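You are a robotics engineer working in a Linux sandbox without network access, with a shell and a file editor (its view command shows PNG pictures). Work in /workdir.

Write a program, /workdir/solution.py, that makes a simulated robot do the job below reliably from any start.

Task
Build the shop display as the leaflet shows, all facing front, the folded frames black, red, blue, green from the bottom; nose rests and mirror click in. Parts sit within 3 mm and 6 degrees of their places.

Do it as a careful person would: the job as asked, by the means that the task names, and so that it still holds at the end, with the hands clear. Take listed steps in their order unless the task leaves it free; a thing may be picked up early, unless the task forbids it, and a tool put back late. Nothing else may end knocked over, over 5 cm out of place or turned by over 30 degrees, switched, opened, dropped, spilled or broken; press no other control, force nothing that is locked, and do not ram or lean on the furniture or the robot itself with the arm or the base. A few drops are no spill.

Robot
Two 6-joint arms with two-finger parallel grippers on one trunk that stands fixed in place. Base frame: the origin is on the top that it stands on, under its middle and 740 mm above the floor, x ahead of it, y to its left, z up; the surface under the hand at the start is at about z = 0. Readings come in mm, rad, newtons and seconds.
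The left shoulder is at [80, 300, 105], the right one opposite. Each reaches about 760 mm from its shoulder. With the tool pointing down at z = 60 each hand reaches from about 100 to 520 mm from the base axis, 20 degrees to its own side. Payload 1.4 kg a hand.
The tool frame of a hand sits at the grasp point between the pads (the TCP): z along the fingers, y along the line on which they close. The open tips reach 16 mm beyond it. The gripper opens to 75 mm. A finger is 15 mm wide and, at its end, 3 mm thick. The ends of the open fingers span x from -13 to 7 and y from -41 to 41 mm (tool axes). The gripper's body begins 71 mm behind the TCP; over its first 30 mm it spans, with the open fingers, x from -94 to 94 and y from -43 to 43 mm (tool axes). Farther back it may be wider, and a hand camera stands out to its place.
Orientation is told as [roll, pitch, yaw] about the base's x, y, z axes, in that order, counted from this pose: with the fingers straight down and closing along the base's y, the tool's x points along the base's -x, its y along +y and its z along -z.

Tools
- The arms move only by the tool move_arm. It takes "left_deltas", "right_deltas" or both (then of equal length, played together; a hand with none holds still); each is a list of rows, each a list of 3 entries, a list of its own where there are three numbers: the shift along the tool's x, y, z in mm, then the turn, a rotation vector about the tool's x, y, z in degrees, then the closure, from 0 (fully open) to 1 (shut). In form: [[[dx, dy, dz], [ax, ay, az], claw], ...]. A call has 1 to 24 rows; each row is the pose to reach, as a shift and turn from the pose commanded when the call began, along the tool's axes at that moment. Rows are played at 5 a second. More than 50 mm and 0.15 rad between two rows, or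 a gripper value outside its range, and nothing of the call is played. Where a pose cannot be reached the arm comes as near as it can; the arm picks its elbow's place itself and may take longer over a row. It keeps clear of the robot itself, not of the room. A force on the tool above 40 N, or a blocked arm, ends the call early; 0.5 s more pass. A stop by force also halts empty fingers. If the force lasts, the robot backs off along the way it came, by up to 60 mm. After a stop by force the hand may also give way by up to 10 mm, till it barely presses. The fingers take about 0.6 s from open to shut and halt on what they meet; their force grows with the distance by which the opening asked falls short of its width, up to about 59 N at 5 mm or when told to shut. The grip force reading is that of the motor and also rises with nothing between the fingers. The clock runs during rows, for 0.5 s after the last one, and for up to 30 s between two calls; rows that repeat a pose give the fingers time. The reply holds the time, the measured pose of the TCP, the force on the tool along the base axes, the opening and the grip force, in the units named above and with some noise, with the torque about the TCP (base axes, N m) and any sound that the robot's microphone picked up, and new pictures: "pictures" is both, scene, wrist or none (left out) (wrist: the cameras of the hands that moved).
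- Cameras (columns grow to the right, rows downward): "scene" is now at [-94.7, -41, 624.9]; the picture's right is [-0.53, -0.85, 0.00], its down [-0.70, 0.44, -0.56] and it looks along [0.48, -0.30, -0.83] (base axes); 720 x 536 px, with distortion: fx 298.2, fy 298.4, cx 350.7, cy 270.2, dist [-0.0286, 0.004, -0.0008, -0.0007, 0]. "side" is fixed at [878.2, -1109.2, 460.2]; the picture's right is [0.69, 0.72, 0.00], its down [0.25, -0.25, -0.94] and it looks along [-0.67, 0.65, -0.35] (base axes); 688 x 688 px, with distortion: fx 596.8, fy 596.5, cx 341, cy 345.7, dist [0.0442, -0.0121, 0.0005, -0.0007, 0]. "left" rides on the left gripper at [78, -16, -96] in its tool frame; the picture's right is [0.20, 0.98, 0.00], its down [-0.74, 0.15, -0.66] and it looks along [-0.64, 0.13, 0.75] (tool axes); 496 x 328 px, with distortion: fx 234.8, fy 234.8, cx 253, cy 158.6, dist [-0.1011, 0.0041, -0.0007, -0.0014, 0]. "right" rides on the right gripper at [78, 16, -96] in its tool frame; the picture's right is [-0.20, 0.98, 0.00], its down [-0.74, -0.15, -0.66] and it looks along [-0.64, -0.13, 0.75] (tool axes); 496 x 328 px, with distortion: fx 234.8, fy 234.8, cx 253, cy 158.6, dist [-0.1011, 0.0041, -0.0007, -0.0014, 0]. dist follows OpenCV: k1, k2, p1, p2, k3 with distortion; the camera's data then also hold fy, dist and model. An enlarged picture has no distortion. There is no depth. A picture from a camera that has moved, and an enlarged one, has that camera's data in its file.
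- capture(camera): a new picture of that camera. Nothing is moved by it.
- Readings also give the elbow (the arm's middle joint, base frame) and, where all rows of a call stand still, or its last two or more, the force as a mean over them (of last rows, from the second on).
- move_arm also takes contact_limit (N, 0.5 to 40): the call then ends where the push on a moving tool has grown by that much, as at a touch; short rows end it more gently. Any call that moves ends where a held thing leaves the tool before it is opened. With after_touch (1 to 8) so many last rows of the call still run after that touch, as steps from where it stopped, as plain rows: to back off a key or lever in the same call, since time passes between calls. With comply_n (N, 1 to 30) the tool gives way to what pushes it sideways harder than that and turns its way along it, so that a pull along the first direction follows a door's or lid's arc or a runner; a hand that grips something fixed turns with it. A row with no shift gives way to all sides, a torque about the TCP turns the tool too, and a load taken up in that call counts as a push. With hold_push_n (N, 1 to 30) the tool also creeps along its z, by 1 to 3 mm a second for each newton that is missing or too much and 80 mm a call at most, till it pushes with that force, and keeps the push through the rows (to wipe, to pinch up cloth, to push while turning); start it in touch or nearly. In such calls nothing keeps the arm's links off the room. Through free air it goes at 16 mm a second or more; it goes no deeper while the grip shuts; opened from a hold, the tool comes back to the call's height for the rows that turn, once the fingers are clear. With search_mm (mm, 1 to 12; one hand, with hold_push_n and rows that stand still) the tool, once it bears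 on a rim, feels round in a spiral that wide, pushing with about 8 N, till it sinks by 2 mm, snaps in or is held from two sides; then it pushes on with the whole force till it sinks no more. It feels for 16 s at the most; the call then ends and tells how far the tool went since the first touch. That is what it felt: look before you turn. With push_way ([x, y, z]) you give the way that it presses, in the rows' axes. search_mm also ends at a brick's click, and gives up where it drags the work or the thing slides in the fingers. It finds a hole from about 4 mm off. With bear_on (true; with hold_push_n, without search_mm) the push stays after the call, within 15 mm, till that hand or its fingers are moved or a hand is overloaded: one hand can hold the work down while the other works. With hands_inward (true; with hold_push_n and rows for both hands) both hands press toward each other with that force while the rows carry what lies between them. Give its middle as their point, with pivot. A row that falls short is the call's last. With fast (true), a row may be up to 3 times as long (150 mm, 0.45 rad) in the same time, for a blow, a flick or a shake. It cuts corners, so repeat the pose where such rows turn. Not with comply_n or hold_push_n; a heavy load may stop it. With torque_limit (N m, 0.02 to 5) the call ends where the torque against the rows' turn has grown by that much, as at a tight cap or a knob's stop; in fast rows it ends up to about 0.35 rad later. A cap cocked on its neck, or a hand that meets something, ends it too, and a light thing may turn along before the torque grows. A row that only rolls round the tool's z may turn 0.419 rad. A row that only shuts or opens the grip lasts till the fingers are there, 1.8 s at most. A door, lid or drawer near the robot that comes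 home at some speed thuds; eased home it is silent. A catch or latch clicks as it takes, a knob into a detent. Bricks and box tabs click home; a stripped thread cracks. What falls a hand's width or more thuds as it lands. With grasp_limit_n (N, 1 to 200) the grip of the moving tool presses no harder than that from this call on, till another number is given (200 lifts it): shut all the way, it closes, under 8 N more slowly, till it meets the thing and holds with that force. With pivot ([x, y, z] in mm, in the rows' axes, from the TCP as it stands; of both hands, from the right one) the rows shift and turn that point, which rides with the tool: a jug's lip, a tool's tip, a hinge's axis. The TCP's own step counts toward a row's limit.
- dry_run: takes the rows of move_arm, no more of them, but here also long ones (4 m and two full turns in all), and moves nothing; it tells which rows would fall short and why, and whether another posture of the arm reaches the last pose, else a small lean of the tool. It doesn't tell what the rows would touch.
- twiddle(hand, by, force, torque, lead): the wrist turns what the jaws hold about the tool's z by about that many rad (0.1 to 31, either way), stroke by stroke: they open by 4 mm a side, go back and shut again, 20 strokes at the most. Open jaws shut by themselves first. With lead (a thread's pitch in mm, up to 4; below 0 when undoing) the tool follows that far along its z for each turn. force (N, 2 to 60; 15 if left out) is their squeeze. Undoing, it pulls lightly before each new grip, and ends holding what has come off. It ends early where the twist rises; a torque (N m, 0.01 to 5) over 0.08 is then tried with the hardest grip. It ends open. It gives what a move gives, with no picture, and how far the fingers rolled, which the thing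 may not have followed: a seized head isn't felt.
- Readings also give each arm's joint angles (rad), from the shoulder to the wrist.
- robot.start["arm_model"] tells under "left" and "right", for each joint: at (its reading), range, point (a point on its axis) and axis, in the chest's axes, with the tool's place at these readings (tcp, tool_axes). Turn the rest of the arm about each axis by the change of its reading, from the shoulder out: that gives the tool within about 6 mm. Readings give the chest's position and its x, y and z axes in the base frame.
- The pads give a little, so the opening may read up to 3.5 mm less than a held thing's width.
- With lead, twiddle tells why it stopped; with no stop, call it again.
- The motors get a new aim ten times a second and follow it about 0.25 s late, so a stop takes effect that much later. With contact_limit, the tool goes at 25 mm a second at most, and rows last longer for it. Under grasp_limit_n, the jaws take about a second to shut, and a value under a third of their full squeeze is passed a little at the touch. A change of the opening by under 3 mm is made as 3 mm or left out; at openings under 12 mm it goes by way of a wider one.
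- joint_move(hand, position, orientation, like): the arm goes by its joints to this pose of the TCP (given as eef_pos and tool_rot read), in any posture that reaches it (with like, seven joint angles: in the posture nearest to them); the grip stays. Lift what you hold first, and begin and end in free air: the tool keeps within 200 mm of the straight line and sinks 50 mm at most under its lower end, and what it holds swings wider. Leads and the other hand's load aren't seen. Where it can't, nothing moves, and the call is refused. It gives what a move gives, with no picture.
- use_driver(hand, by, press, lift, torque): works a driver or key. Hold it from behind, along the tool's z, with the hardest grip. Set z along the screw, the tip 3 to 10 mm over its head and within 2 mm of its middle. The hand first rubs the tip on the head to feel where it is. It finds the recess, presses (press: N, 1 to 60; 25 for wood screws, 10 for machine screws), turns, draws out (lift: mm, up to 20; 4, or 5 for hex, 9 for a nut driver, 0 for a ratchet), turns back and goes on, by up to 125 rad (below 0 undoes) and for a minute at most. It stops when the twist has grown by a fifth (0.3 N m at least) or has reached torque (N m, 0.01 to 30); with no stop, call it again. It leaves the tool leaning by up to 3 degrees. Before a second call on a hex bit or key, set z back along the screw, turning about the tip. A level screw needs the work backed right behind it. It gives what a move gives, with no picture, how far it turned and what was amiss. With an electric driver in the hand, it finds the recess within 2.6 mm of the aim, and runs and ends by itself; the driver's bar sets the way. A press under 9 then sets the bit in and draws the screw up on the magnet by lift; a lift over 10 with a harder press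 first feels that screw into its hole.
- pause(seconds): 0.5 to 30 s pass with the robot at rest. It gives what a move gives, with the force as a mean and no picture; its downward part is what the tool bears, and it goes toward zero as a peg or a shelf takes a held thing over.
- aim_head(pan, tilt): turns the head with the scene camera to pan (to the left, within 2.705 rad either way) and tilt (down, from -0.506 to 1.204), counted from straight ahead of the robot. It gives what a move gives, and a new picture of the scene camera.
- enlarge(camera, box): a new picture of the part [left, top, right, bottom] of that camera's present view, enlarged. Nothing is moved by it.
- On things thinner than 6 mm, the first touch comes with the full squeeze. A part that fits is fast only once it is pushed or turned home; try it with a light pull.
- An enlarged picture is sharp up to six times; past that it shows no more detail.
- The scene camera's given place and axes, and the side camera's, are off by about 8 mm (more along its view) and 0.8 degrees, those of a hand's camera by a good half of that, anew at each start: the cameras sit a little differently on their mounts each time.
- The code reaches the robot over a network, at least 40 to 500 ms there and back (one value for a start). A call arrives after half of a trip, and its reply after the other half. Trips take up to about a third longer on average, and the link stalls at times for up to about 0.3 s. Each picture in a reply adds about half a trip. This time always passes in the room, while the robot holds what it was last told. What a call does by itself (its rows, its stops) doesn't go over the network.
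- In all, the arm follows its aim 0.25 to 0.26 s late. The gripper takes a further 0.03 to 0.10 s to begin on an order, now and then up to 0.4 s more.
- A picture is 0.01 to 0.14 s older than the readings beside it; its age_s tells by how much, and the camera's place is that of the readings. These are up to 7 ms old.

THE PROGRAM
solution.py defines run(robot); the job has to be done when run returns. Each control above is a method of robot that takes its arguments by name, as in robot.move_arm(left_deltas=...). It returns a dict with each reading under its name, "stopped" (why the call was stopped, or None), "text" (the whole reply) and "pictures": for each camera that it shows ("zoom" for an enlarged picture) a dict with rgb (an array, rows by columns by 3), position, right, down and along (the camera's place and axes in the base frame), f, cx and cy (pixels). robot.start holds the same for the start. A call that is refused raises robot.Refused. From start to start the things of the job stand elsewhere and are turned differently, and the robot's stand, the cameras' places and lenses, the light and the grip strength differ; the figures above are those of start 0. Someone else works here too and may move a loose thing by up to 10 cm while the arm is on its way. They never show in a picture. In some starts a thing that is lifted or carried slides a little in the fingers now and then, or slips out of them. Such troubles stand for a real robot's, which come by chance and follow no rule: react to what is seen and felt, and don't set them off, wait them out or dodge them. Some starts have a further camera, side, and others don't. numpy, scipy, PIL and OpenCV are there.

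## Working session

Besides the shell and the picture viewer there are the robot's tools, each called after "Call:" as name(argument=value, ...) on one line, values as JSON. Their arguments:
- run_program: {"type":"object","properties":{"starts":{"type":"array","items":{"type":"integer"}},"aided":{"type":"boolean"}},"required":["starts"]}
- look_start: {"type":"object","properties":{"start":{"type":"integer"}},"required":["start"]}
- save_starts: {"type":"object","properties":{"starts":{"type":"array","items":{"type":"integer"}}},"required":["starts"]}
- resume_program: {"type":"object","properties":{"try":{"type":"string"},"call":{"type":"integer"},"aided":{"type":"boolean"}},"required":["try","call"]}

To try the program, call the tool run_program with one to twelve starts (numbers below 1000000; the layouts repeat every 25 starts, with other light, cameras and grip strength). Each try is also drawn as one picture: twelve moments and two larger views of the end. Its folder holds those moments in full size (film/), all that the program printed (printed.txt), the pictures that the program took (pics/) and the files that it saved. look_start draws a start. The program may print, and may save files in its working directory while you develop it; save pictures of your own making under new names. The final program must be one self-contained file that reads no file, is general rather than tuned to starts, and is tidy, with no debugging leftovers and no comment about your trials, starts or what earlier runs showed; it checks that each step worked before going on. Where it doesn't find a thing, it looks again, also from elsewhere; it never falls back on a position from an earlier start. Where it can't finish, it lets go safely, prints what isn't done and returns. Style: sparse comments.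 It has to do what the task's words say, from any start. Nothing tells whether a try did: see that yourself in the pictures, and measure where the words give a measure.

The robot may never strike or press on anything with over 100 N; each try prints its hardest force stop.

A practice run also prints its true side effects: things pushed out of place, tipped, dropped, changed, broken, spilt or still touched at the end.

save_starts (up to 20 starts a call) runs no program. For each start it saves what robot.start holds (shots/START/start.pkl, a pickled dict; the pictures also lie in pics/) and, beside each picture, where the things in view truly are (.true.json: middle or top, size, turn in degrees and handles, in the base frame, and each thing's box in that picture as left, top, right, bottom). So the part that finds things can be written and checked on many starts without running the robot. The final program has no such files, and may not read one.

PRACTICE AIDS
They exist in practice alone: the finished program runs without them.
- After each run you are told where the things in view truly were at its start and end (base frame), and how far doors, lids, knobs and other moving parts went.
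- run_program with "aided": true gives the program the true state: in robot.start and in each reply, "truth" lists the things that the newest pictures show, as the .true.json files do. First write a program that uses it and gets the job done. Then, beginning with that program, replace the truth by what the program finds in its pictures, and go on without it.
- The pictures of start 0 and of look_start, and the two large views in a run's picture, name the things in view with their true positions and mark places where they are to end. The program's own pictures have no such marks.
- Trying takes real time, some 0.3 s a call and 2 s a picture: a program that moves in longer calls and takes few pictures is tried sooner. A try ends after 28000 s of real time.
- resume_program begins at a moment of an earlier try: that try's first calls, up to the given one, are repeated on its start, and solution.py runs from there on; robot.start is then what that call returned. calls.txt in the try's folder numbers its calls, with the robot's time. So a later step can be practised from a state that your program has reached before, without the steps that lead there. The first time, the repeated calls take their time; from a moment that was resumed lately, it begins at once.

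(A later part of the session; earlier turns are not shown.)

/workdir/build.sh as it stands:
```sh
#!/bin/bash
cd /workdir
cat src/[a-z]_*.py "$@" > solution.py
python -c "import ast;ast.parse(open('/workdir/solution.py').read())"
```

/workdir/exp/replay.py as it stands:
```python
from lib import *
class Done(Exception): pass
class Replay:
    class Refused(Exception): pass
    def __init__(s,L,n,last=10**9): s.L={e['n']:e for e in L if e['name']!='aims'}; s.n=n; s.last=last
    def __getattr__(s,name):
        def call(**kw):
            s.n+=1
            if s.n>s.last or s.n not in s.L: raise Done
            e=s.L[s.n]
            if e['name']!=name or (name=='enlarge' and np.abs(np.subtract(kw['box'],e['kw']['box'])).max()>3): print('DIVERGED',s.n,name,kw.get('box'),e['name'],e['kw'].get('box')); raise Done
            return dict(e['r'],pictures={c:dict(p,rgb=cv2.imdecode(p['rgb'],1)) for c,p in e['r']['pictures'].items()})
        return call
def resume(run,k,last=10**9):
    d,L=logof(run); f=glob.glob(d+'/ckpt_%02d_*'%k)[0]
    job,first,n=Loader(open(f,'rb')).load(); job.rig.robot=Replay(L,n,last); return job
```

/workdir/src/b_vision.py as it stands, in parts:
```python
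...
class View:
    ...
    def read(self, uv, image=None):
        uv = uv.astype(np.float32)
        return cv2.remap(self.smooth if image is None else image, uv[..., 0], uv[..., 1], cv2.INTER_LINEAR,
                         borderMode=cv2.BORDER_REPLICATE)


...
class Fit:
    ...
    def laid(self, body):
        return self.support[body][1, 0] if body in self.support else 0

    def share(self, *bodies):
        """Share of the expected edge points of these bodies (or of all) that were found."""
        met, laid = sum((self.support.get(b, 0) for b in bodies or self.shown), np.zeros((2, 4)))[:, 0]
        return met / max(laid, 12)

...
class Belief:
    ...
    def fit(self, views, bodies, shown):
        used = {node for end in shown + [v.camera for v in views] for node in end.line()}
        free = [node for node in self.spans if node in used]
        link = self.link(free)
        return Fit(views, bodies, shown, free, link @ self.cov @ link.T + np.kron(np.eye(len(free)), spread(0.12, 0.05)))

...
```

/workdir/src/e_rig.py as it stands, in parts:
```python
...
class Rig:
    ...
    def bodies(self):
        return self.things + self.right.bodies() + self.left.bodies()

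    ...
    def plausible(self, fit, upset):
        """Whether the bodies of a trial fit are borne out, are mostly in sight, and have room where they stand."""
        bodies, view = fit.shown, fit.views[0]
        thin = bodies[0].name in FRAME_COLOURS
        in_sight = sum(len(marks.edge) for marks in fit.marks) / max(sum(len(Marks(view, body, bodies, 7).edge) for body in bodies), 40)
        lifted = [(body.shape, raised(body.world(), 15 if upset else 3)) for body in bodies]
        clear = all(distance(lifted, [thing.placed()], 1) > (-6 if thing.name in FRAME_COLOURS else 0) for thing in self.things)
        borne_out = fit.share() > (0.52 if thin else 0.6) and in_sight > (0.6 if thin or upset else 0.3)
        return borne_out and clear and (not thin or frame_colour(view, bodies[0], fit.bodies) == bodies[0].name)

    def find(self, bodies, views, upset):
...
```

```bash
cd /workdir && sed -n 1,340p src/f_job.py
```

```text
# ---------------------------------------------------------------- how each part is held and fitted

PADS = np.array([[0, 0, 8.0]])
Grip = namedtuple('Grip', 'T thick gape')


def leaned(part, T, degrees):
    """The part's pose with its front tipped up, and its lowest corner as high as before."""
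    R = ry(-degrees)
    return T @ pose([-R[0, 2] * part.shape.middle[2], 0, part.shape.low[2] - (part.shape.hull.corners @ R[2]).min()], R)


def grips(pads, yaws, tilts, thick, gape, frame=np.eye(4)):
    """The plainest first: the tool's pose in the part's frame, the width between the pads, and the opening around it."""
    found = [(2 * k + 6 * i + abs(tilt - tilts[0]) / 3, pose(pad, rz(yaw) @ ry(tilt) @ DOWN) @ pose([0, 0, -8]))
             for k, pad in enumerate(pads) for i, yaw in enumerate(yaws) for tilt in tilts]
    return [Grip(frame @ T, thick, gape) for _, T in sorted(found, key=lambda grip: grip[0])]


class Way:
    """How a kind of part is handled.

    back: how far the fingers reach over it; pull: the lift that frees it from its holder;
    entry: how far above its seat it first can touch; leans: the angles at which it goes in;
    play: how closely it is lined up; proud: how high it may stand once it is in;
    squeeze: the force of the grip; snaps: whether it is to click in.
    """

    def __init__(self, grips, back, pull, entry, leans=(0,), play=0.55, proud=2.8, squeeze=200, snaps=False):
        self.grips, self.back, self.pull, self.entry = grips, back, pull, entry
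        self.leans, self.play, self.proud, self.squeeze, self.snaps = leans, play, proud, squeeze, snaps


WAYS = {
    'panel': Way(grips([(22, 0, 32), (-5, 0, 60)], [0], [0, 8, -8], 8, 26), 42, 26, 12),
    'shelf': Way(grips([(0, y, 10.5) for y in (0, -25, 25, -48, 48, -62)], [90, -90], [0, -10, 10, -20, 20, -28], 44, 55),
                 16, 16, 10.2, (0, 3, 6)),
    'rest': Way(grips([(0, 0, 16.5)], [90, -90], [0, -10, 10, -20], 11, 22) + grips([(-1, 0, 11)], [0], [-25, -35], 20, 31),
                18, 14, 5, play=0.35, snaps=True),
    'plate': Way(grips([(0, 0, 29), (0, 25, 29)], [-90, 90], [0, -10, 10, -20, -30], 4, 16), 22, 20, 12),
    'header': Way(grips([(0, 75, 55), (0, 86, 48)], [-90], [-65, -55, -75], 4, 20), 24, 26, 22),
    'mirror': Way(grips([(0, 8, 12), (0, 2, 22)], [-90], [-55, -50, -60], 7.4, 22, MIRROR_DISC), 25, 18, 12,
                  play=0.7, proud=6, snaps=True),
    'frame': Way(grips([(-6, y, 35) for y in (-48, 48, -58, 58)], [-90], [-15, -25, -5, -35, -45], 12.5, 23), 18, 12, 7, (0, 3, 6), squeeze=10),
}
HEADER_FROM_ABOVE = grips([(0, y, 60) for y in (-60, -45, -30, -15)], [90], [0, -10, -20], 4, 20)
ASTRIDE = Grip(pose([0, 0, 18.6], ry(-12) @ DOWN) @ pose([-5, 0, -16]), 8, 8)
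GLIDE = np.array([1, 1, 0, 0, 0, 170])
OFFSETS = pixel_grid((-3, -3), (3.1, 3.1), 0.25)
HANDOVER = pose([320, -55, 90], rz(15))
SEATS = {
    'panel': [pose([-11.5, MIDDLE + side * PANEL_Y, 0]) for side in (1, -1)],
    'shelf': [pose([93.6 - RUN * level, MIDDLE, 16 + RISE * level]) for level in range(4)],
    'rest': [pose([12, 0, SLAB])] * 4,
    'plate': [pose([132, MIDDLE, -12])],
    'header': [pose([-127.5, MIDDLE, 139])],
    'mirror': [pose([-90, 100, 0])],
    'frame': [pose()] * 4,
}
CARRIERS = {'rest': 'shelf', 'frame': 'rest'}
SPOTS = {'shelf': [(x, -55, yaw) for yaw in (0, 40) for x in (235, 205, 265)],
         'frame': [(x, y, 90) for x in (215, 245) for y in range(-130, 41, 17)]}
LOOKOUTS = [(300, -680), (380, -20), (210, -690), (380, -660), (300, -320), (220, -60)]
PARKED = {'right': np.array([-1.0, 0, 1.5, 1.4, 1.57, 0]), 'left': np.array([-0.4, 0, 1.5, 1.4, 1.57, 0])}


def kind_of(part):
    return 'frame' if part.name in FRAME_COLOURS else part.name


def way_of(part):
    return WAYS[kind_of(part)]


def kit(name):
    """New bodies for a thing, or for a holder with what it holds."""
    root = Node(name, None if name in KITS else SHAPES[name])
    return [Node(part, SHAPES[part], pose(place), root) for part, *place in KITS.get(name, [])] or [root]


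def in_grip(part, shift, turn):
    """Covariance of a held part that may have shifted and turned, in the tool's axes, about the pads."""
    R, p = part.T[:3, :3], part.T[:3, 3] - [0, 0, 8]
    A = np.kron(np.eye(2), R.T)
    A[:3, 3:] = R.T @ np.cross(np.eye(3), p).T
    return A @ spread(shift, turn) @ A.T


def feet(part):
    corners = part.shape.hull.corners
    return corners[corners[:, 2] < part.shape.low[2] + 2.1]


def misfit(part, goal):
    """How far the part's feet lie from where they would be at the goal: the most sideways, and the mean height."""
    d = apply(part.world(), feet(part)) - apply(goal, feet(part))
    return np.linalg.norm(d[:, :2], axis=1).max(), d[:, 2].mean()


def astray(part, goal):
    """How far the part's middle lies from where it would be at the goal, and by how many degrees it is turned."""
    d = step_of(goal @ pose(part.shape.middle), part.world() @ pose(part.shape.middle))
    return np.linalg.norm(d[:3]), math.degrees(np.linalg.norm(d[3:]))


# ---------------------------------------------------------------- the job

class Job:
    def __init__(self, robot):
        self.rig = Rig(robot)
        self.belief, self.things = self.rig.belief, self.rig.things
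        self.right, self.left = self.rig.arms
        self.fitted, self.clicked, self.tries = {}, set(), Counter()
        self.unseen, self.missing = [], []
        self.origins, self.targets, self.spare, self.rated = {}, {}, {}, {}

    @property
    def mishaps(self):
        return Trouble, self.rig.robot.Refused, ValueError, LookupError, cv2.error

    def say(self, *words):
        pass

    @property
    def plinth(self):
        return self.loose('plinth')[0]

    def loose(self, name):
        return [thing for thing in self.things if thing.name == name and thing not in self.fitted.values()]

    def seat(self, kind, level):
        return Node('seat', None, SEATS[kind][level], self.fitted[CARRIERS[kind], level] if kind in CARRIERS else self.plinth)

    def other(self, arm):
        return self.left if arm is self.right else self.right

    def park(self, arm):
        if np.abs(arm.q - PARKED[arm.side]).max() > 0.1:
            arm.travel(PARKED[arm.side])

    # ------------------------------------------------------------ finding things

    def hover(self, place):
        """Brings the right hand's camera over a place; tells whether there was room for that."""
        arm = self.right
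        away = unit((place - arm.chain.point[0]) * [1, 1, 0])
        R = rz(math.degrees(math.atan2(away[1], away[0]))) @ ry(-10) @ DOWN
        tall_things_known = all(len(bodies) < 3 for bodies, _ in self.missing)
        self.park(self.left)
        for height in (150, 200, 250) if tall_things_known else (250,):
            q = arm.hand.joints(pose(place - 0.36 * height * away + UP * height, R))[0]
            with contextlib.suppress(Trouble):
                if arm.room(q, self.rig.obstacles(arm)) > 15:
                    arm.travel(q)
                    return True
        return False

    def vantages(self, first):
        """Views of the bench: as the arms stand, then with the right arm here and there."""
        yield self.rig.survey()
        for place in np.array([*first, *LOOKOUTS]) @ np.eye(2, 3):
            if self.hover(place):
                self.rig.call('pause', seconds=0.5)
                yield [self.rig.picture(self.right.camera, place + 130 * np.vstack([np.eye(2, 3), -np.eye(2, 3)]))] + self.rig.survey()

    def explore(self):
        """Finds what is missing, anywhere on the bench."""
        upset = []
        for k, views in enumerate(self.vantages([place for _, place in self.missing if place])):
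            for bodies, place in list(self.missing):
                as_laid_out = not place and self.rig.find(bodies, views, False)
                if as_laid_out or (place or k > 2) and self.rig.find(bodies, views, True):
                    self.say('note', 'found', k, bodies[0].name, bodies[0].world()[:3, 3], heading(bodies[0].world())) if k or place else 0
                    self.missing.remove((bodies, place))
                    self.things += bodies
                    upset += [] if as_laid_out else bodies[:1]
                    for body in bodies[1:]:
                        self.belief.reset(body, spread([0.4, 0.4, 0.3], 0.4))
            if not self.missing:
                break
        for body in upset:
            self.hover(body.world()[:3, 3])
            self.confirm(self.right, body)
        if self.missing:
            raise Trouble('could not find: ' + ', '.join(bodies[0].name for bodies, _ in self.missing))

    def seek(self, part):
        """Looks from elsewhere at a part that was not seen in its place; if it is not there, it counts as missing, maybe with its holder."""
        group = [thing for thing in self.things if thing.line()[-1] is part.line()[-1]]
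        if part.parent:
            self.hover(part.world()[:3, 3])
            if self.confirm(self.right, part):
                return
            if self.rig.look(self.right, group[0]).share(*group) > 0.4:
                group = [part]
                part.attach(None)
        self.things[:] = [thing for thing in self.things if thing not in group]
        self.missing.append((group, tuple(part.world()[:2, 3])))

    def glance(self, arm, target, yaw=0, tilt=0):
        """Looks down on things well known, which tells the arm's errors."""
        q = arm.hand.joints(pose(np.r_[target[:2], 150], rz(yaw) @ ry(tilt) @ DOWN))[0]
        if arm.room(q, self.rig.obstacles(arm)) < ROOM:
            self.park(self.other(arm))
        arm.travel(q)
        arm.settle(arm.q)
        self.rig.learn([self.rig.picture(arm.camera)], self.things)

    def confirm(self, arm, part):
        """Checks that the part is where it is thought to be, or near there."""
        held = isinstance(part.parent, Hand)
        for wide in (False, True):
            if held:
                self.belief.loosen(part, in_grip(part, [6, 0.5, 6], [1.5, 8, 1.5]) if wide else in_grip(part, [0.4, 0.1, 0.4], [0.2, 0.5, 0.2]))
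            elif wide:
                self.belief.loosen(part, spread([8, 8, 5], [4, 4, 6]) if part.parent else spread([8, 8, 0.5], [1, 1, 6]))
            if self.rig.look(arm, part).firmness(part) > 0.45:
                return True
        self.belief.reset(part, in_grip(part, [1.5, 0.3, 1.5], [0.5, 2, 0.5]) if held else spread(1, 1))
        return False

    # ------------------------------------------------------------ choosing grips

    def rate(self, arm, part, grip, T, lift, floor=0):
        """Room, up to 7, that a grip leaves with the part at T: lifted, set down, and let go. It stops at the floor."""
        obstacles = self.rig.obstacles(arm, [part] + self.right.bodies() + self.left.bodies())
        merit, q = 7, None
        for at, back, width in ((raised(T, lift), 0, grip.thick), (T, 0, grip.gape), (T, way_of(part).back, grip.gape)):
            q, miss = arm.hand.joints(backed(at @ grip.T, back), q)
            merit = min(merit, 0.5 * arm.slack(q), 20 * (q[2] - 0.5), 7.5 - miss if back else 120 * arm.chain.margin(q) + 0.5 - 10 * miss)
            if merit > floor:
                outline = arm.outline(q, width)
                merit = min(merit, distance(outline[:4], obstacles + [(part.shape, at)], 8), 4 * distance(outline[4:], obstacles, 8) + 2)
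            if merit <= floor:
                break
        return merit

    def rate_seat(self, arm, part, grip, T):
        """The like room at a seat, and the lean of the part that gives it."""
        way, key = way_of(part), (arm, len(self.things), grip.T.tobytes(), T.tobytes())
        if key not in self.rated:
            best = 0, 0
            for lean in way.leans:
                if best[0] < 7 - lean / 3:
                    best = max(best, (self.rate(arm, part, grip, leaned(part, T, lean), way.entry + 2.5, best[0]) - lean / 3, lean))
            if way.snaps and best[0]:
                best = min(best[0], 2 + arm.strength(arm.hand.joints(T @ grip.T)[0], T[:3, 3]) / 8), 0
            self.rated[key] = best
        return self.rated[key]

    def choose(self, arm, part, start, end, options=None):
        """The room and the grip with which the part is best taken at one pose and set at another."""
        way, best = way_of(part), (0.5, None)
        for grip in options or way.grips:
            floor = best[0] + 0.3
            merit = self.rate_seat(arm, part, grip, end)[0] if floor < 7 else 0
            if merit > floor:
                merit = min(merit, self.rate(arm, part, grip, start, way.pull, floor))
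            if merit > floor:
                best = merit, grip
        return best

    def spots(self, part):
        """Free places where the part may be set down for a while."""
        def free(spot):
            holder = next((thing for thing in self.things if spot.parent and thing.parent is spot.parent), None)
            others = [(thing.shape, raised(thing.world(), 20)) for thing in self.things if thing not in (part, holder)]
            return distance([(part.shape, raised(spot.world(), 20))], others, 14) > 13

        spots = [Node('spot', None, pose([x, y, 0], rz(yaw))) for x, y, yaw in SPOTS.get(kind_of(part), [])]
        return list(filter(free, spots + [spot for taken, spot in self.origins.items() if taken.name == part.name]))

    def detour(self, part, rating, floor):
        """The room, hand, grip and spot for moving the part to where the rating is better than the floor."""
        best = floor, None, None, None
        for spot in self.spots(part):
            there = rating(spot.world()) if best[0] < 5 else 0
            for arm in self.rig.arms:
                if there > best[0] + 0.3:
                    merit, grip = self.choose(arm, part, part.world(), spot.world())
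                    best = max(best, (min(merit, there), arm, grip, spot), key=lambda plan: plan[0])
        return best

    # ------------------------------------------------------------ handling

    def approach(self, arm, part, grip, distance):
        """Lines the hand up at a distance from the part, and slides it on."""
        arm.travel(arm.reached([backed(part.world() @ grip.T, distance + more) for more in (22, 12, 5)]))
        arm.settle(arm.q)
        for back, tolerance in ((distance, 2), (0, 1)):
            if not self.confirm(arm, part):
                self.unseen += [] if isinstance(part.parent, Hand) else [part]
                raise Trouble(f'the {part.name} is not where it was seen')
            goal = backed(part.world() @ grip.T, back)
            arm.slide(backed(goal, 1.5))
            arm.trim(goal, goal[:3, 2], PADS, tolerance)

    def grasp(self, arm, part, grip):
        """Closes the hand on the part."""
        if not grip:
            raise Trouble(f'no grip reaches the {part.name}')
        way = way_of(part)
        if arm.opening > grip.gape + 4:
            arm.grip(grip.gape)
        arm.width = grip.gape
        self.approach(arm, part, grip, way.back)
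        self.say('grasp', part.name, step_of(part.world() @ grip.T, arm.hand.T))
        arm.grip(0, way.squeeze)
        self.say('closed', arm.opening)
        if not max(grip.thick - 4.5, 0.4 * grip.thick) < arm.opening < grip.thick + 4:
            arm.grip(grip.gape)
            arm.slide(backed(arm.hand.T, way.back))
            raise Trouble(f'the fingers missed the {part.name}')
        off = step_of(part.world() @ grip.T, arm.hand.T) * [1, 0, 1, 0, 1, 0]
        if not isinstance(part.parent, Hand):
            self.origins[part] = Node('spot', None, part.T, part.parent)
        part.parent, part.T, arm.load, arm.hold = arm.hand, inv(moved(grip.T, off)), part, grip
        self.belief.reset(part, in_grip(part, [0.8, 0.4, 0.8], [1, 1.2, 1]))

    def pick(self, arm, part, grip):
        self.park(self.other(arm))
        self.grasp(arm, part, grip)
        arm.slide(raised(arm.hand.T, way_of(part).pull), 2.5)
        if not self.confirm(arm, part) and not arm.holds():
            raise Trouble(f'the {part.name} did not come along')
        self.say('held', step_of(inv(grip.T), part.T))

    def release(self, arm):
        """Lets go of the load and draws the fingers back."""
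        back, arm.load = way_of(arm.load).back, None
        arm.grip(arm.hold.thick)
        arm.grip(arm.hold.gape)
        arm.slide(backed(arm.hand.T, back))

    def leave(self, arm, seat):
        """Leaves the load in its seat and sees where it has come to rest."""
        part = arm.load
        part.parent, part.T = seat.parent, seat.T.copy()
```

```bash
cd /workdir && sed -n 341,661p src/f_job.py
```

```text
        self.belief.reset(part, spread(1.5, 1.5))
        self.release(arm)
        if part not in self.clicked and not self.confirm(arm, part):
            self.unseen.append(part)
            raise Trouble(f'the {part.name} is not where it was put')
        self.say('seated', part.name, step_of(seat.T, part.T), 1.0, self.rig.heard)

    def insert(self, arm, seat):
        """Lines the load up over its seat and lowers it in; where it lands on the rim, the next try goes beside that."""
        part, way = arm.load, way_of(arm.load)
        self.targets[part] = seat
        lean = self.rate_seat(arm, part, arm.hold._replace(T=inv(part.T)), seat.world())[1]
        rim = way.entry if seat.parent and kind_of(part) != 'frame' else 0
        odds = np.exp(-(OFFSETS ** 2).sum(-1) / 2)

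        def goal(height):
            return raised(leaned(part, seat.world(), lean), height)

        def look():
            before = inv(seat.world()) @ part.world()
            if seat.parent:
                self.belief.loosen(seat.line()[-1], spread([0.2, 0.2, 0], [0, 0, 0.08]))
            if not self.confirm(arm, part):
                self.say('lost sight')
            if not arm.holds():
                raise Trouble(f'the {part.name} has slipped out of the fingers')
            group = [thing for thing in self.things if thing.line()[-1] is seat.line()[-1]]
            if group and self.rig.latest.share(*group) < 0.4:
                self.unseen.append(group[0])
                raise Trouble(f'the {group[0].name} is not where it was seen')
            return misfit(part, seat.world() @ before)[0]

        def poised(offset):
            """The tool's pose from which a dip brings the part to its seat, and the angle of a dip by one millimetre."""
            q = arm.hand.joints(pose(np.r_[offset, 0]) @ goal(max(rim - 1, 0)) @ inv(part.T), arm.q)[0]
            heights = [apply(arm.hand.links(q - np.eye(6)[1] * angle)[1] @ part.T, feet(part))[:, 2] for angle in (0, 0.01)]
            angle = 0.01 / (heights[1] - heights[0]).mean()
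            return arm.hand.links(q - np.eye(6)[1] * angle * 4.5)[1], angle

        arm.travel(arm.reached([goal(way.entry + more) @ inv(part.T) for more in (12, 8, 5)]))
        arm.settle(arm.q, 1.7)
        look()
        arm.slide(raised(poised(np.zeros(2))[0], 1))
        for attempt in range(9):
            offset = OFFSETS[np.unravel_index(cv2.blur(odds, (5, 5)).argmax(), odds.shape)] * (rim > 0)
            for tolerance in (1, 0.7, 0.7) if seat.parent else ():
                arm.trim(poised(offset)[0], -UP, apply(part.T, feet(part)), tolerance, dipping=True)
                if look() < 0.7:
                    break
            T, angle = poised(offset)
            arm.trim(T, -UP, apply(part.T, feet(part)), way.play if seat.parent else 1.5, dipping=True)
            self.say('hover', lean, offset, step_of(T, arm.hand.T), self.belief.doubt(part, seat))
            arm.dip(angle * misfit(part, goal(max(rim - 3, -1.5)))[1])
            landed = (apply(part.world(), feet(part)) - apply(goal(0), feet(part))).mean(0)
            self.say('dipped', landed - UP * rim, arm.force)
            if not rim and landed[2] < way.proud and (not seat.parent or misfit(part, goal(0))[0] < 1 + 0.25 * attempt):
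                return
            if rim and landed[2] < rim - 1.2:
                if part.name == 'header':
                    rim = 0  # it can slide along its slots, so it is lined up anew just above their floor
                    arm.slide(raised(poised(np.zeros(2))[0], 1), 1.5)
                    continue
                arm.slide(goal(-1) @ inv(part.T), 1.5)
                self.say('lowered', step_of(goal(0), part.world()), arm.force)
                if misfit(part, goal(0))[1] < way.proud:
                    return
            odds[np.abs(OFFSETS - landed[:2]).max(-1) < 0.65] *= 0.3
            if misfit(part, goal(rim))[1] < -3:
                arm.slide(raised(arm.hand.T, -misfit(part, goal(rim))[1]))
            arm.dip(-angle * 4)
        raise Trouble(f'the {part.name} does not go in')

    def press(self, arm, part):
        """Pushes the part down, each time harder, till it is heard to snap in."""
        point = part.world()[:3, 3]
        most = arm.strength(arm.q, point)
        for force in *range(14, most, 6), most, most:
            if 'snap' not in self.rig.heard:
                arm.push(force, point)
                self.say('press', force, arm.hand.T[:3, 3], arm.force, self.rig.heard)
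        if 'snap' in self.rig.heard:
            self.clicked.add(part)

    def tamp(self, arm, part):
        """Presses a rest home with the fingertips astride its top, in a posture that can push harder than a grip."""
        self.say('note', 'tamp')
        arm.grip(ASTRIDE.gape)
        self.approach(arm, part, ASTRIDE, 8)
        self.press(arm, part)
        arm.slide(backed(arm.hand.T, 18))

    def make_room(self, arm, seat):
        """Tugs the plinth along, by the panel just set into it, if the top shelf would come too near the shoulder."""
        base, force = self.plinth.parent, 15
        home, yaw = base.T[:3, 3].copy(), heading(base.T)
        if home[0] - home[1] + 4 * yaw > 630 and home[1] - 4 * yaw < -320:
            return
        shift = np.array([max(302 - home[0], 0), min(-343 - home[1], 0), 0])
        goal, hold = pose(home + shift * min(1, 37 / max(np.linalg.norm(shift), 1)), rz(2)), inv(base.T) @ arm.hand.T
        arm.load.parent, arm.load.T = seat.parent, seat.T.copy()
        self.belief.reset(arm.load, spread(0.5, 0.5))
        for _ in range(30):
            rest, before = gap(base.T, goal) * GLIDE, arm.hand.T
            if np.linalg.norm(rest) < 9 or force > 40:
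                break
            pull = force * unit(rest) * GLIDE
            arm.tug(base.T @ hold, pull[:3], pull[5] + np.cross(base.T[:3, 3] - before[:3, 3], pull[:3])[2])
            base.T = nudge(base.T, gap(before, arm.hand.T) * [1, 1, 0, 0, 0, 0])
            self.belief.loosen(base, spread([3, 3, 0], [0, 0, 1.5]))
            self.rig.look(arm, self.plinth)
            gone = np.linalg.norm(rest - gap(base.T, goal) * GLIDE)
            self.say('haul', force, 'gone', gone, base.T[:3, 3], heading(base.T), step_of(arm.load.world() @ arm.hold.T, arm.hand.T), self.rig.heard)
            force += np.clip(0.35 * (7 - gone), -5, 2.5)

    def set_down(self, arm, spot=None):
        """Puts the load on a spot; without one, on the free spot that is reached best."""
        part, grip = arm.load, arm.hold._replace(T=inv(arm.load.T))
        spot = spot or max(self.spots(part), key=lambda spot: self.rate_seat(arm, part, grip, spot.world())[0], default=None)
        if not spot:
            raise Trouble(f'there is no place to put the {part.name}')
        self.insert(arm, spot)
        self.leave(arm, spot)

    def shift(self, part, rating, floor):
        """Moves the part to a spot with a better rating, if there is one."""
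        merit, arm, grip, spot = self.detour(part, rating, floor)
        if arm:
            self.say('relay', merit, spot.world()[:3, 3], heading(spot.world()))
            self.pick(arm, part, grip)
            self.set_down(arm, spot)

    def fetch(self, arm, parts, seat):
        """Picks the first of the parts for which there is room; if need be, one is moved to a better place first."""
        def rating(part, T):
            return self.choose(arm, part, T, seat.world())[0]

        merits = []
        while len(merits) < len(parts) and max(merits, default=0) < 5:
            merits.append(rating(parts[len(merits)], parts[len(merits)].world()))
        part = parts[int(np.argmax(merits))]
        self.say('plan', part.name, max(merits), part.world()[:3, 3])
        if max(merits) < 4 and part.name in ('shelf', 'rest'):
            self.shift(part, lambda T: rating(part, T), max(merits) + 1)
        self.pick(arm, part, self.choose(arm, part, part.world(), seat.world())[1])

    def hand_over(self, part, seat):
        """The right hand takes the header from its holder and gives it to the left one, which alone reaches its seat."""
        if not self.right.load:
            self.pick(self.right, part, self.choose(self.right, part, part.world(), HANDOVER, HEADER_FROM_ABOVE)[1])
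        self.park(self.left)
        self.right.travel(self.right.hand.joints(HANDOVER @ inv(part.T))[0])
        self.right.settle(self.right.q)
        self.grasp(self.left, part, self.choose(self.left, part, part.world(), seat.world())[1])
        self.release(self.right)

    def queue(self, kind, level):
        """The loose parts for a seat, the farthest first, but for the one that is best kept for the top seat."""
        parts = sorted(self.loose(FRAME_COLOURS[level] if kind == 'frame' else kind), key=lambda part: -part.world()[0, 3])
        if kind not in ('shelf', 'rest'):
            return parts
        if kind not in self.spare:
            top = self.seat(kind, 3).world()
            self.spare[kind] = max(parts[::-1], key=lambda part: self.choose(self.right, part, part.world(), top)[0])
        others = [part for part in parts if part is not self.spare[kind]]
        return others if others and (kind == 'shelf' or level) else sorted(parts, key=lambda part: part not in others)

    def sits(self, part, seat):
        """Whether the part is home; after every placing that was not, a little more is let pass."""
        shift, turn = astray(part, seat.world())
        if way_of(part).snaps:
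            return part in self.clicked
        return shift < 1.5 + 0.4 * self.tries[part] and turn < 3 + self.tries[part]

    # ------------------------------------------------------------ the leaflet's steps

    def expect(self, *names):
        self.missing += [(kit(name), None) for name in names]

    def calibrate(self):
        shelves = np.mean([shelf.world()[:3, 3] for shelf in self.loose('shelf')], 0)
        self.glance(self.left, self.loose('strip')[0].world()[:3, 3] + [30, 40, 0], -40)
        self.glance(self.left, shelves + [0, 60, 0], -95, -25)
        self.park(self.left)
        self.glance(self.right, shelves)
        self.glance(self.right, apply(self.plinth.world(), [-20, 0, 0]), 40)

    def install(self, kind, level):
        """Fits a part to a seat. One that is there already but does not sit well is taken out and fitted anew."""
        arm, seat = self.left if kind in ('header', 'mirror') else self.right, self.seat(kind, level)
        there = [part for part in self.things if kind_of(part) == kind and part.parent is seat.parent and astray(part, seat.world())[0] < 25]
        if not (there and self.sits(there[0], seat)):
            if kind == 'header' and not there and not arm.load:
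                self.hand_over(self.loose(kind)[0], seat)
            if not arm.load:
                self.fetch(arm, there or self.queue(kind, level), seat)
            self.park(self.other(arm))
            there, self.rig.heard = [arm.load], ''
            self.insert(arm, seat)
            if WAYS[kind].snaps:
                self.press(arm, arm.load)
            if (kind, level) == ('panel', 1):
                with contextlib.suppress(Trouble):
                    self.make_room(arm, seat)
            self.tries[arm.load] += 1
            self.leave(arm, seat)
            if kind == 'rest' and there[0] not in self.clicked:
                self.tamp(arm, there[0])
        if not self.sits(there[0], seat):
            raise Trouble(f'the {there[0].name} does not sit well')
        self.fitted[kind, level] = there[0]
        self.belief.reset(there[0], spread(0.3, 0.3))

    def stage(self, level):
        """Brings a frame that the header would put out of reach to the free bench on the other side."""
        part, seat = self.loose(FRAME_COLOURS[level])[0], self.seat('frame', level).world()

        def rating(T):
            self.things += [Node(name, SHAPES[name], SEATS[name][0], self.plinth) for name in ('header', 'mirror')]
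            merit = self.choose(self.right, part, T, seat)[0]
            del self.things[-2:]
            return merit

        merit = rating(part.world())
        self.say('later', part.name, merit)
        if merit < 6:
            self.shift(part, rating, merit + 0.7)

    def inspect(self, kind, level):
        """Looks again at a part that later work may have shifted, and fits it anew if need be."""
        part = self.fitted.get((kind, level))
        if part:
            self.hover(apply(self.plinth.world(), [20, MIDDLE, 110]))
            self.belief.loosen(part, spread(0.7, 0.7))
            seen = self.confirm(self.right, part)
            shift, turn = astray(part, self.seat(kind, level).world())
            self.say('inspected', part.name, seen, shift, turn)
            if seen and shift < 2.5 and turn < 5:
                return
            del self.fitted[kind, level]
            if not seen:
                self.unseen.append(part)
                raise Trouble(f'the {part.name} is not where it was put')
        self.install(kind, level)

    def steps(self):
        def all_of(kind, action='install'):
            return [(action, kind, level) for level in range(len(SEATS[kind]))]

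        return [('expect', 'strip', 'plinth', 'rack', *['shelf'] * 4, 'header', 'plate'), ('calibrate',),
                *all_of('panel'), *all_of('shelf'), *all_of('rest'), ('expect', *FRAME_COLOURS),
                *all_of('plate'), *[('stage', level) for level in range(4)],
                *all_of('header'), *all_of('mirror'), *all_of('frame'), *all_of('frame', 'inspect'), *all_of('header', 'inspect')]

    # ------------------------------------------------------------ when things go wrong

    def withdraw(self, arm):
        """Gets the hand clear of what it was at. A load that is gone is first sought in the seat or holder under the hand."""
        part = arm.load
        if part and (part.parent is not arm.hand or not arm.holds()):
            if part.parent is arm.hand:
                places = [self.origins[part], self.targets.get(part, self.origins[part])]
                under = min(places, key=lambda place: astray(part, place.world())[0])
                if astray(part, under.world())[0] < 90:
                    part.parent, part.T = under.parent, under.T.copy()
                else:
                    part.parent, part.T = None, pose(part.world()[:3, 3] * [1, 1, 0])
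                self.belief.reset(part, spread(1.5, 1.5))
                self.unseen.append(part)
            self.release(arm)
        if arm.room(arm.q, self.rig.obstacles(arm)) < 8:
            with contextlib.suppress(Trouble):
                arm.slide(raised(arm.hand.T, 20) if arm.load else backed(arm.hand.T, 20))

    def recover(self):
        self.rated.clear()
        self.rig.call('pause', seconds=1)
        for arm in self.right, self.left:
            self.withdraw(arm)
        for arm in self.rig.arms:
            if arm.load and kind_of(arm.load) in ('shelf', 'rest', 'frame'):
                self.set_down(arm)
        while self.unseen:
            self.seek(self.unseen[0])
            del self.unseen[0]

    def attempt(self, name, *arguments):
        """Does a step, anew after every trouble; tells whether it came off."""
        failures = 0
        while failures < 7:
            try:
                if failures:
                    self.recover()
                if self.missing:
                    self.explore()
                getattr(self, name)(*arguments)
                return True
            except self.mishaps as trouble:
                self.say('trouble', trouble)
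                print(f'trouble: {trouble}')
                failures += 4 if self.missing else 1
        return False

    def lay_down(self, arm):
        """Lowers the load onto whatever is under it, and lets go."""
        for _ in range(10):
            room = distance([arm.load.placed()], self.rig.obstacles(arm), 40)
            if room > 1:
                with contextlib.suppress(Trouble):
                    arm.slide(raised(arm.hand.T, -room))
        arm.load.attach(None)
        self.release(arm)

    def finish(self):
        """Puts down what is still held, takes the hands away and tells what is not done."""
        for arm in self.left, self.right:
            for action in self.withdraw, self.set_down, self.lay_down, self.park:
                with contextlib.suppress(*self.mishaps):
                    if arm.load or action in (self.withdraw, self.park):
                        action(arm)
        undone = [f'{kind} {level + 1}' for kind in SEATS for level in range(len(SEATS[kind])) if (kind, level) not in self.fitted]
        print('not done: ' + ', '.join(undone) if undone else 'the display is built')
```

```bash
cd /workdir && python - <<'E'
import re
p='src/e_rig.py'
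s=open(p).read()
s=s.replace("""        borne_out = fit.share() > (0.52 if thin else 0.6) and in_sight > (0.6 if thin or upset else 0.3)
""","""        borne_out = fit.share() > (0.52 if thin else 0.6) and in_sight > (0.6 if thin or upset else 0.3)
        borne_out &= not thin or fit.share() * fit.laid(bodies[0]) > 40
""")
open(p,'w').write(s)
E
cat exp/h7.py; cat exp/sum.py; ls runs | tail -5; du -sh runs; df -h /workdir | tail -1
```

```text
from replay import *
import sys
_p=Rig.plausible
def pl(s,fit,upset):
    r=_p(s,fit,upset); bodies,view=fit.shown,fit.views[0]
    vis=sum(len(m.edge) for m in fit.marks)/max(sum(len(Marks(view,b,bodies,7).edge) for b in bodies),40)
    if fit.share()>0.45: print('%s%s:%d,v%d(%d,%d)'%('+' if r else '-',bodies[0].name[:6],100*fit.share(),100*vis,*bodies[0].world()[:2,3]),end=' ')
    return r
Rig.plausible=pl
for run in sys.argv[1:]:
  for k in (1,13):
    try: job=resume(run,k)
    except IndexError: continue
    if k==1:
        d,L=logof(run)
    print(run,k,end=' ')
    try: job.explore()
    except Done: pass
    print(flush=True)
import sys,glob,re
for pat in sys.argv[1:]:
  for d in sorted(glob.glob('/workdir/runs/%s*'%pat)):
    print('##',d.split('/')[-1]); out=''; L=open(d+'/say.txt').read().split('\n')
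    for i,l in enumerate(L):
        w=l.split()
        if len(w)<2: continue
        nums=[float(x) for x in re.findall(r'-?\d+\.\d*',l)]
        if w[1]=='==': out+=('\n' if len(out.split('\n')[-1])>150 else ' ')+'[%s %s]'%(w[0],''.join(w[3:]).replace('install','')[:10])
        elif w[1]=='hover': out+='h'
        elif w[1]=='relay': out+=' R'
        elif w[1]=='lost': out+='?'
        elif w[1]=='haul': out+='D'
        elif w[1]=='press': out+='p'
        elif w[1]=='held' and (max(map(abs,nums[:3]))>3.5 or max(map(abs,nums[3:]))>3.5): out+=' held'+l[l.index('['):]
        elif w[1]=='seated':
            out+='S' if 'snap' in l else 's'
            if max(map(abs,nums[:3]))>1.6 or max(map(abs,nums[3:6]))>2.5 or nums[6]<0.45: out+=l[l.index('['):].replace(' ',',').replace(',|,','|')
            h=' '.join(w[11:]).replace('snap','')
            if h: out+='<'+h+'>'
        elif w[1]=='inspected': out+=' '.join(w[3:])
        elif w[1]=='trouble': out+=' !%s %s! '%(w[0],' '.join(w[2:])[:70])
        elif w[1]=='note': out+=' {%s %s} '%(w[0],' '.join(w[2:])[:90])
        elif w[1]=='Traceback':
            j=i+1
            while L[j].startswith(' '): j+=1
            out+='\n  FAIL %s '%w[0]+'>'.join(re.findall(r', in (\w+)','\n'.join(L[i:j]))[1:])+': '+L[j][:150].replace('<run_path>.','')
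    print(out)
033_start78
033_start79
033_start80
033_start81
033_start82
7.7G	runs
/dev/vda        252G  9.3G   72G  12% /
```

```bash
cd /workdir && ./build.sh exp/dev.py && cd exp && sed -i "s/print('%s%s:%d,v%d(%d,%d)'%('+' if r else '-',bodies\[0\].name\[:6\],100\*fit.share(),100\*vis,/print('%s%s:%d,v%d,n%d(%d,%d)'%('+' if r else '-',bodies[0].name[:6],100*fit.share(),100*vis,fit.share()*fit.laid(bodies[0]),/" h7.py && timeout 500 python h7.py 033_start79 033_start80 033_start75 2>&1 | tail -20
```

```text
033_start79 1 +strip:84,v100,n93(282,90) +plinth:99,v64,n170(282,-322) +rack:61,v84,n28(239,-561) +rack:66,v78,n26(262,-559) +shelf:98,v100,n113(362,-64) +shelf:86,v100,n121(267,-56) +shelf:84,v100,n118(200,-83) +shelf:97,v100,n105(426,-74) +header:98,v100,n99(105,-73) +plate :94,v100,n61(88,-694) 
033_start79 13 -black:51,v100,n105(441,-647) +black:83,v77,n122(305,-734) +red:91,v99,n160(441,-647) +blue:90,v100,n143(217,-668) -green:75,v41,n23(459,-824) +green:83,v84,n95(378,-723) 
033_start80 1 +strip:86,v100,n78(281,88) +plinth:99,v65,n165(290,-326) +shelf:98,v100,n101(357,-78) +shelf:98,v100,n97(430,-78) +shelf:93,v100,n135(186,-82) +shelf:88,v100,n120(268,-78) +header:98,v100,n94(114,-69) +plate :99,v100,n63(110,-694) +rack:97,v53,n42(273,-537) 
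033_start80 13 +black:94,v100,n165(283,-668) +red:91,v100,n131(435,-661) +blue:89,v100,n100(214,-678) +green:72,v72,n61(387,-721) 
033_start75 1 +strip:87,v100,n80(285,95) +plinth:98,v74,n192(322,-327) +rack:93,v56,n22(295,-540) +shelf:92,v100,n98(407,-78) +shelf:90,v100,n132(200,-65) +shelf:88,v100,n102(281,-78) +shelf:87,v100,n93(344,-65) +header:99,v100,n100(123,-70) +plate :97,v100,n63(128,-694) 
033_start75 13 -black:53,v19,n16(436,-641) -red:65,v24,n23(436,-633) DIVERGED 780 enlarge [371, 82, 551, 216] enlarge [167, 342, 347, 476]
```

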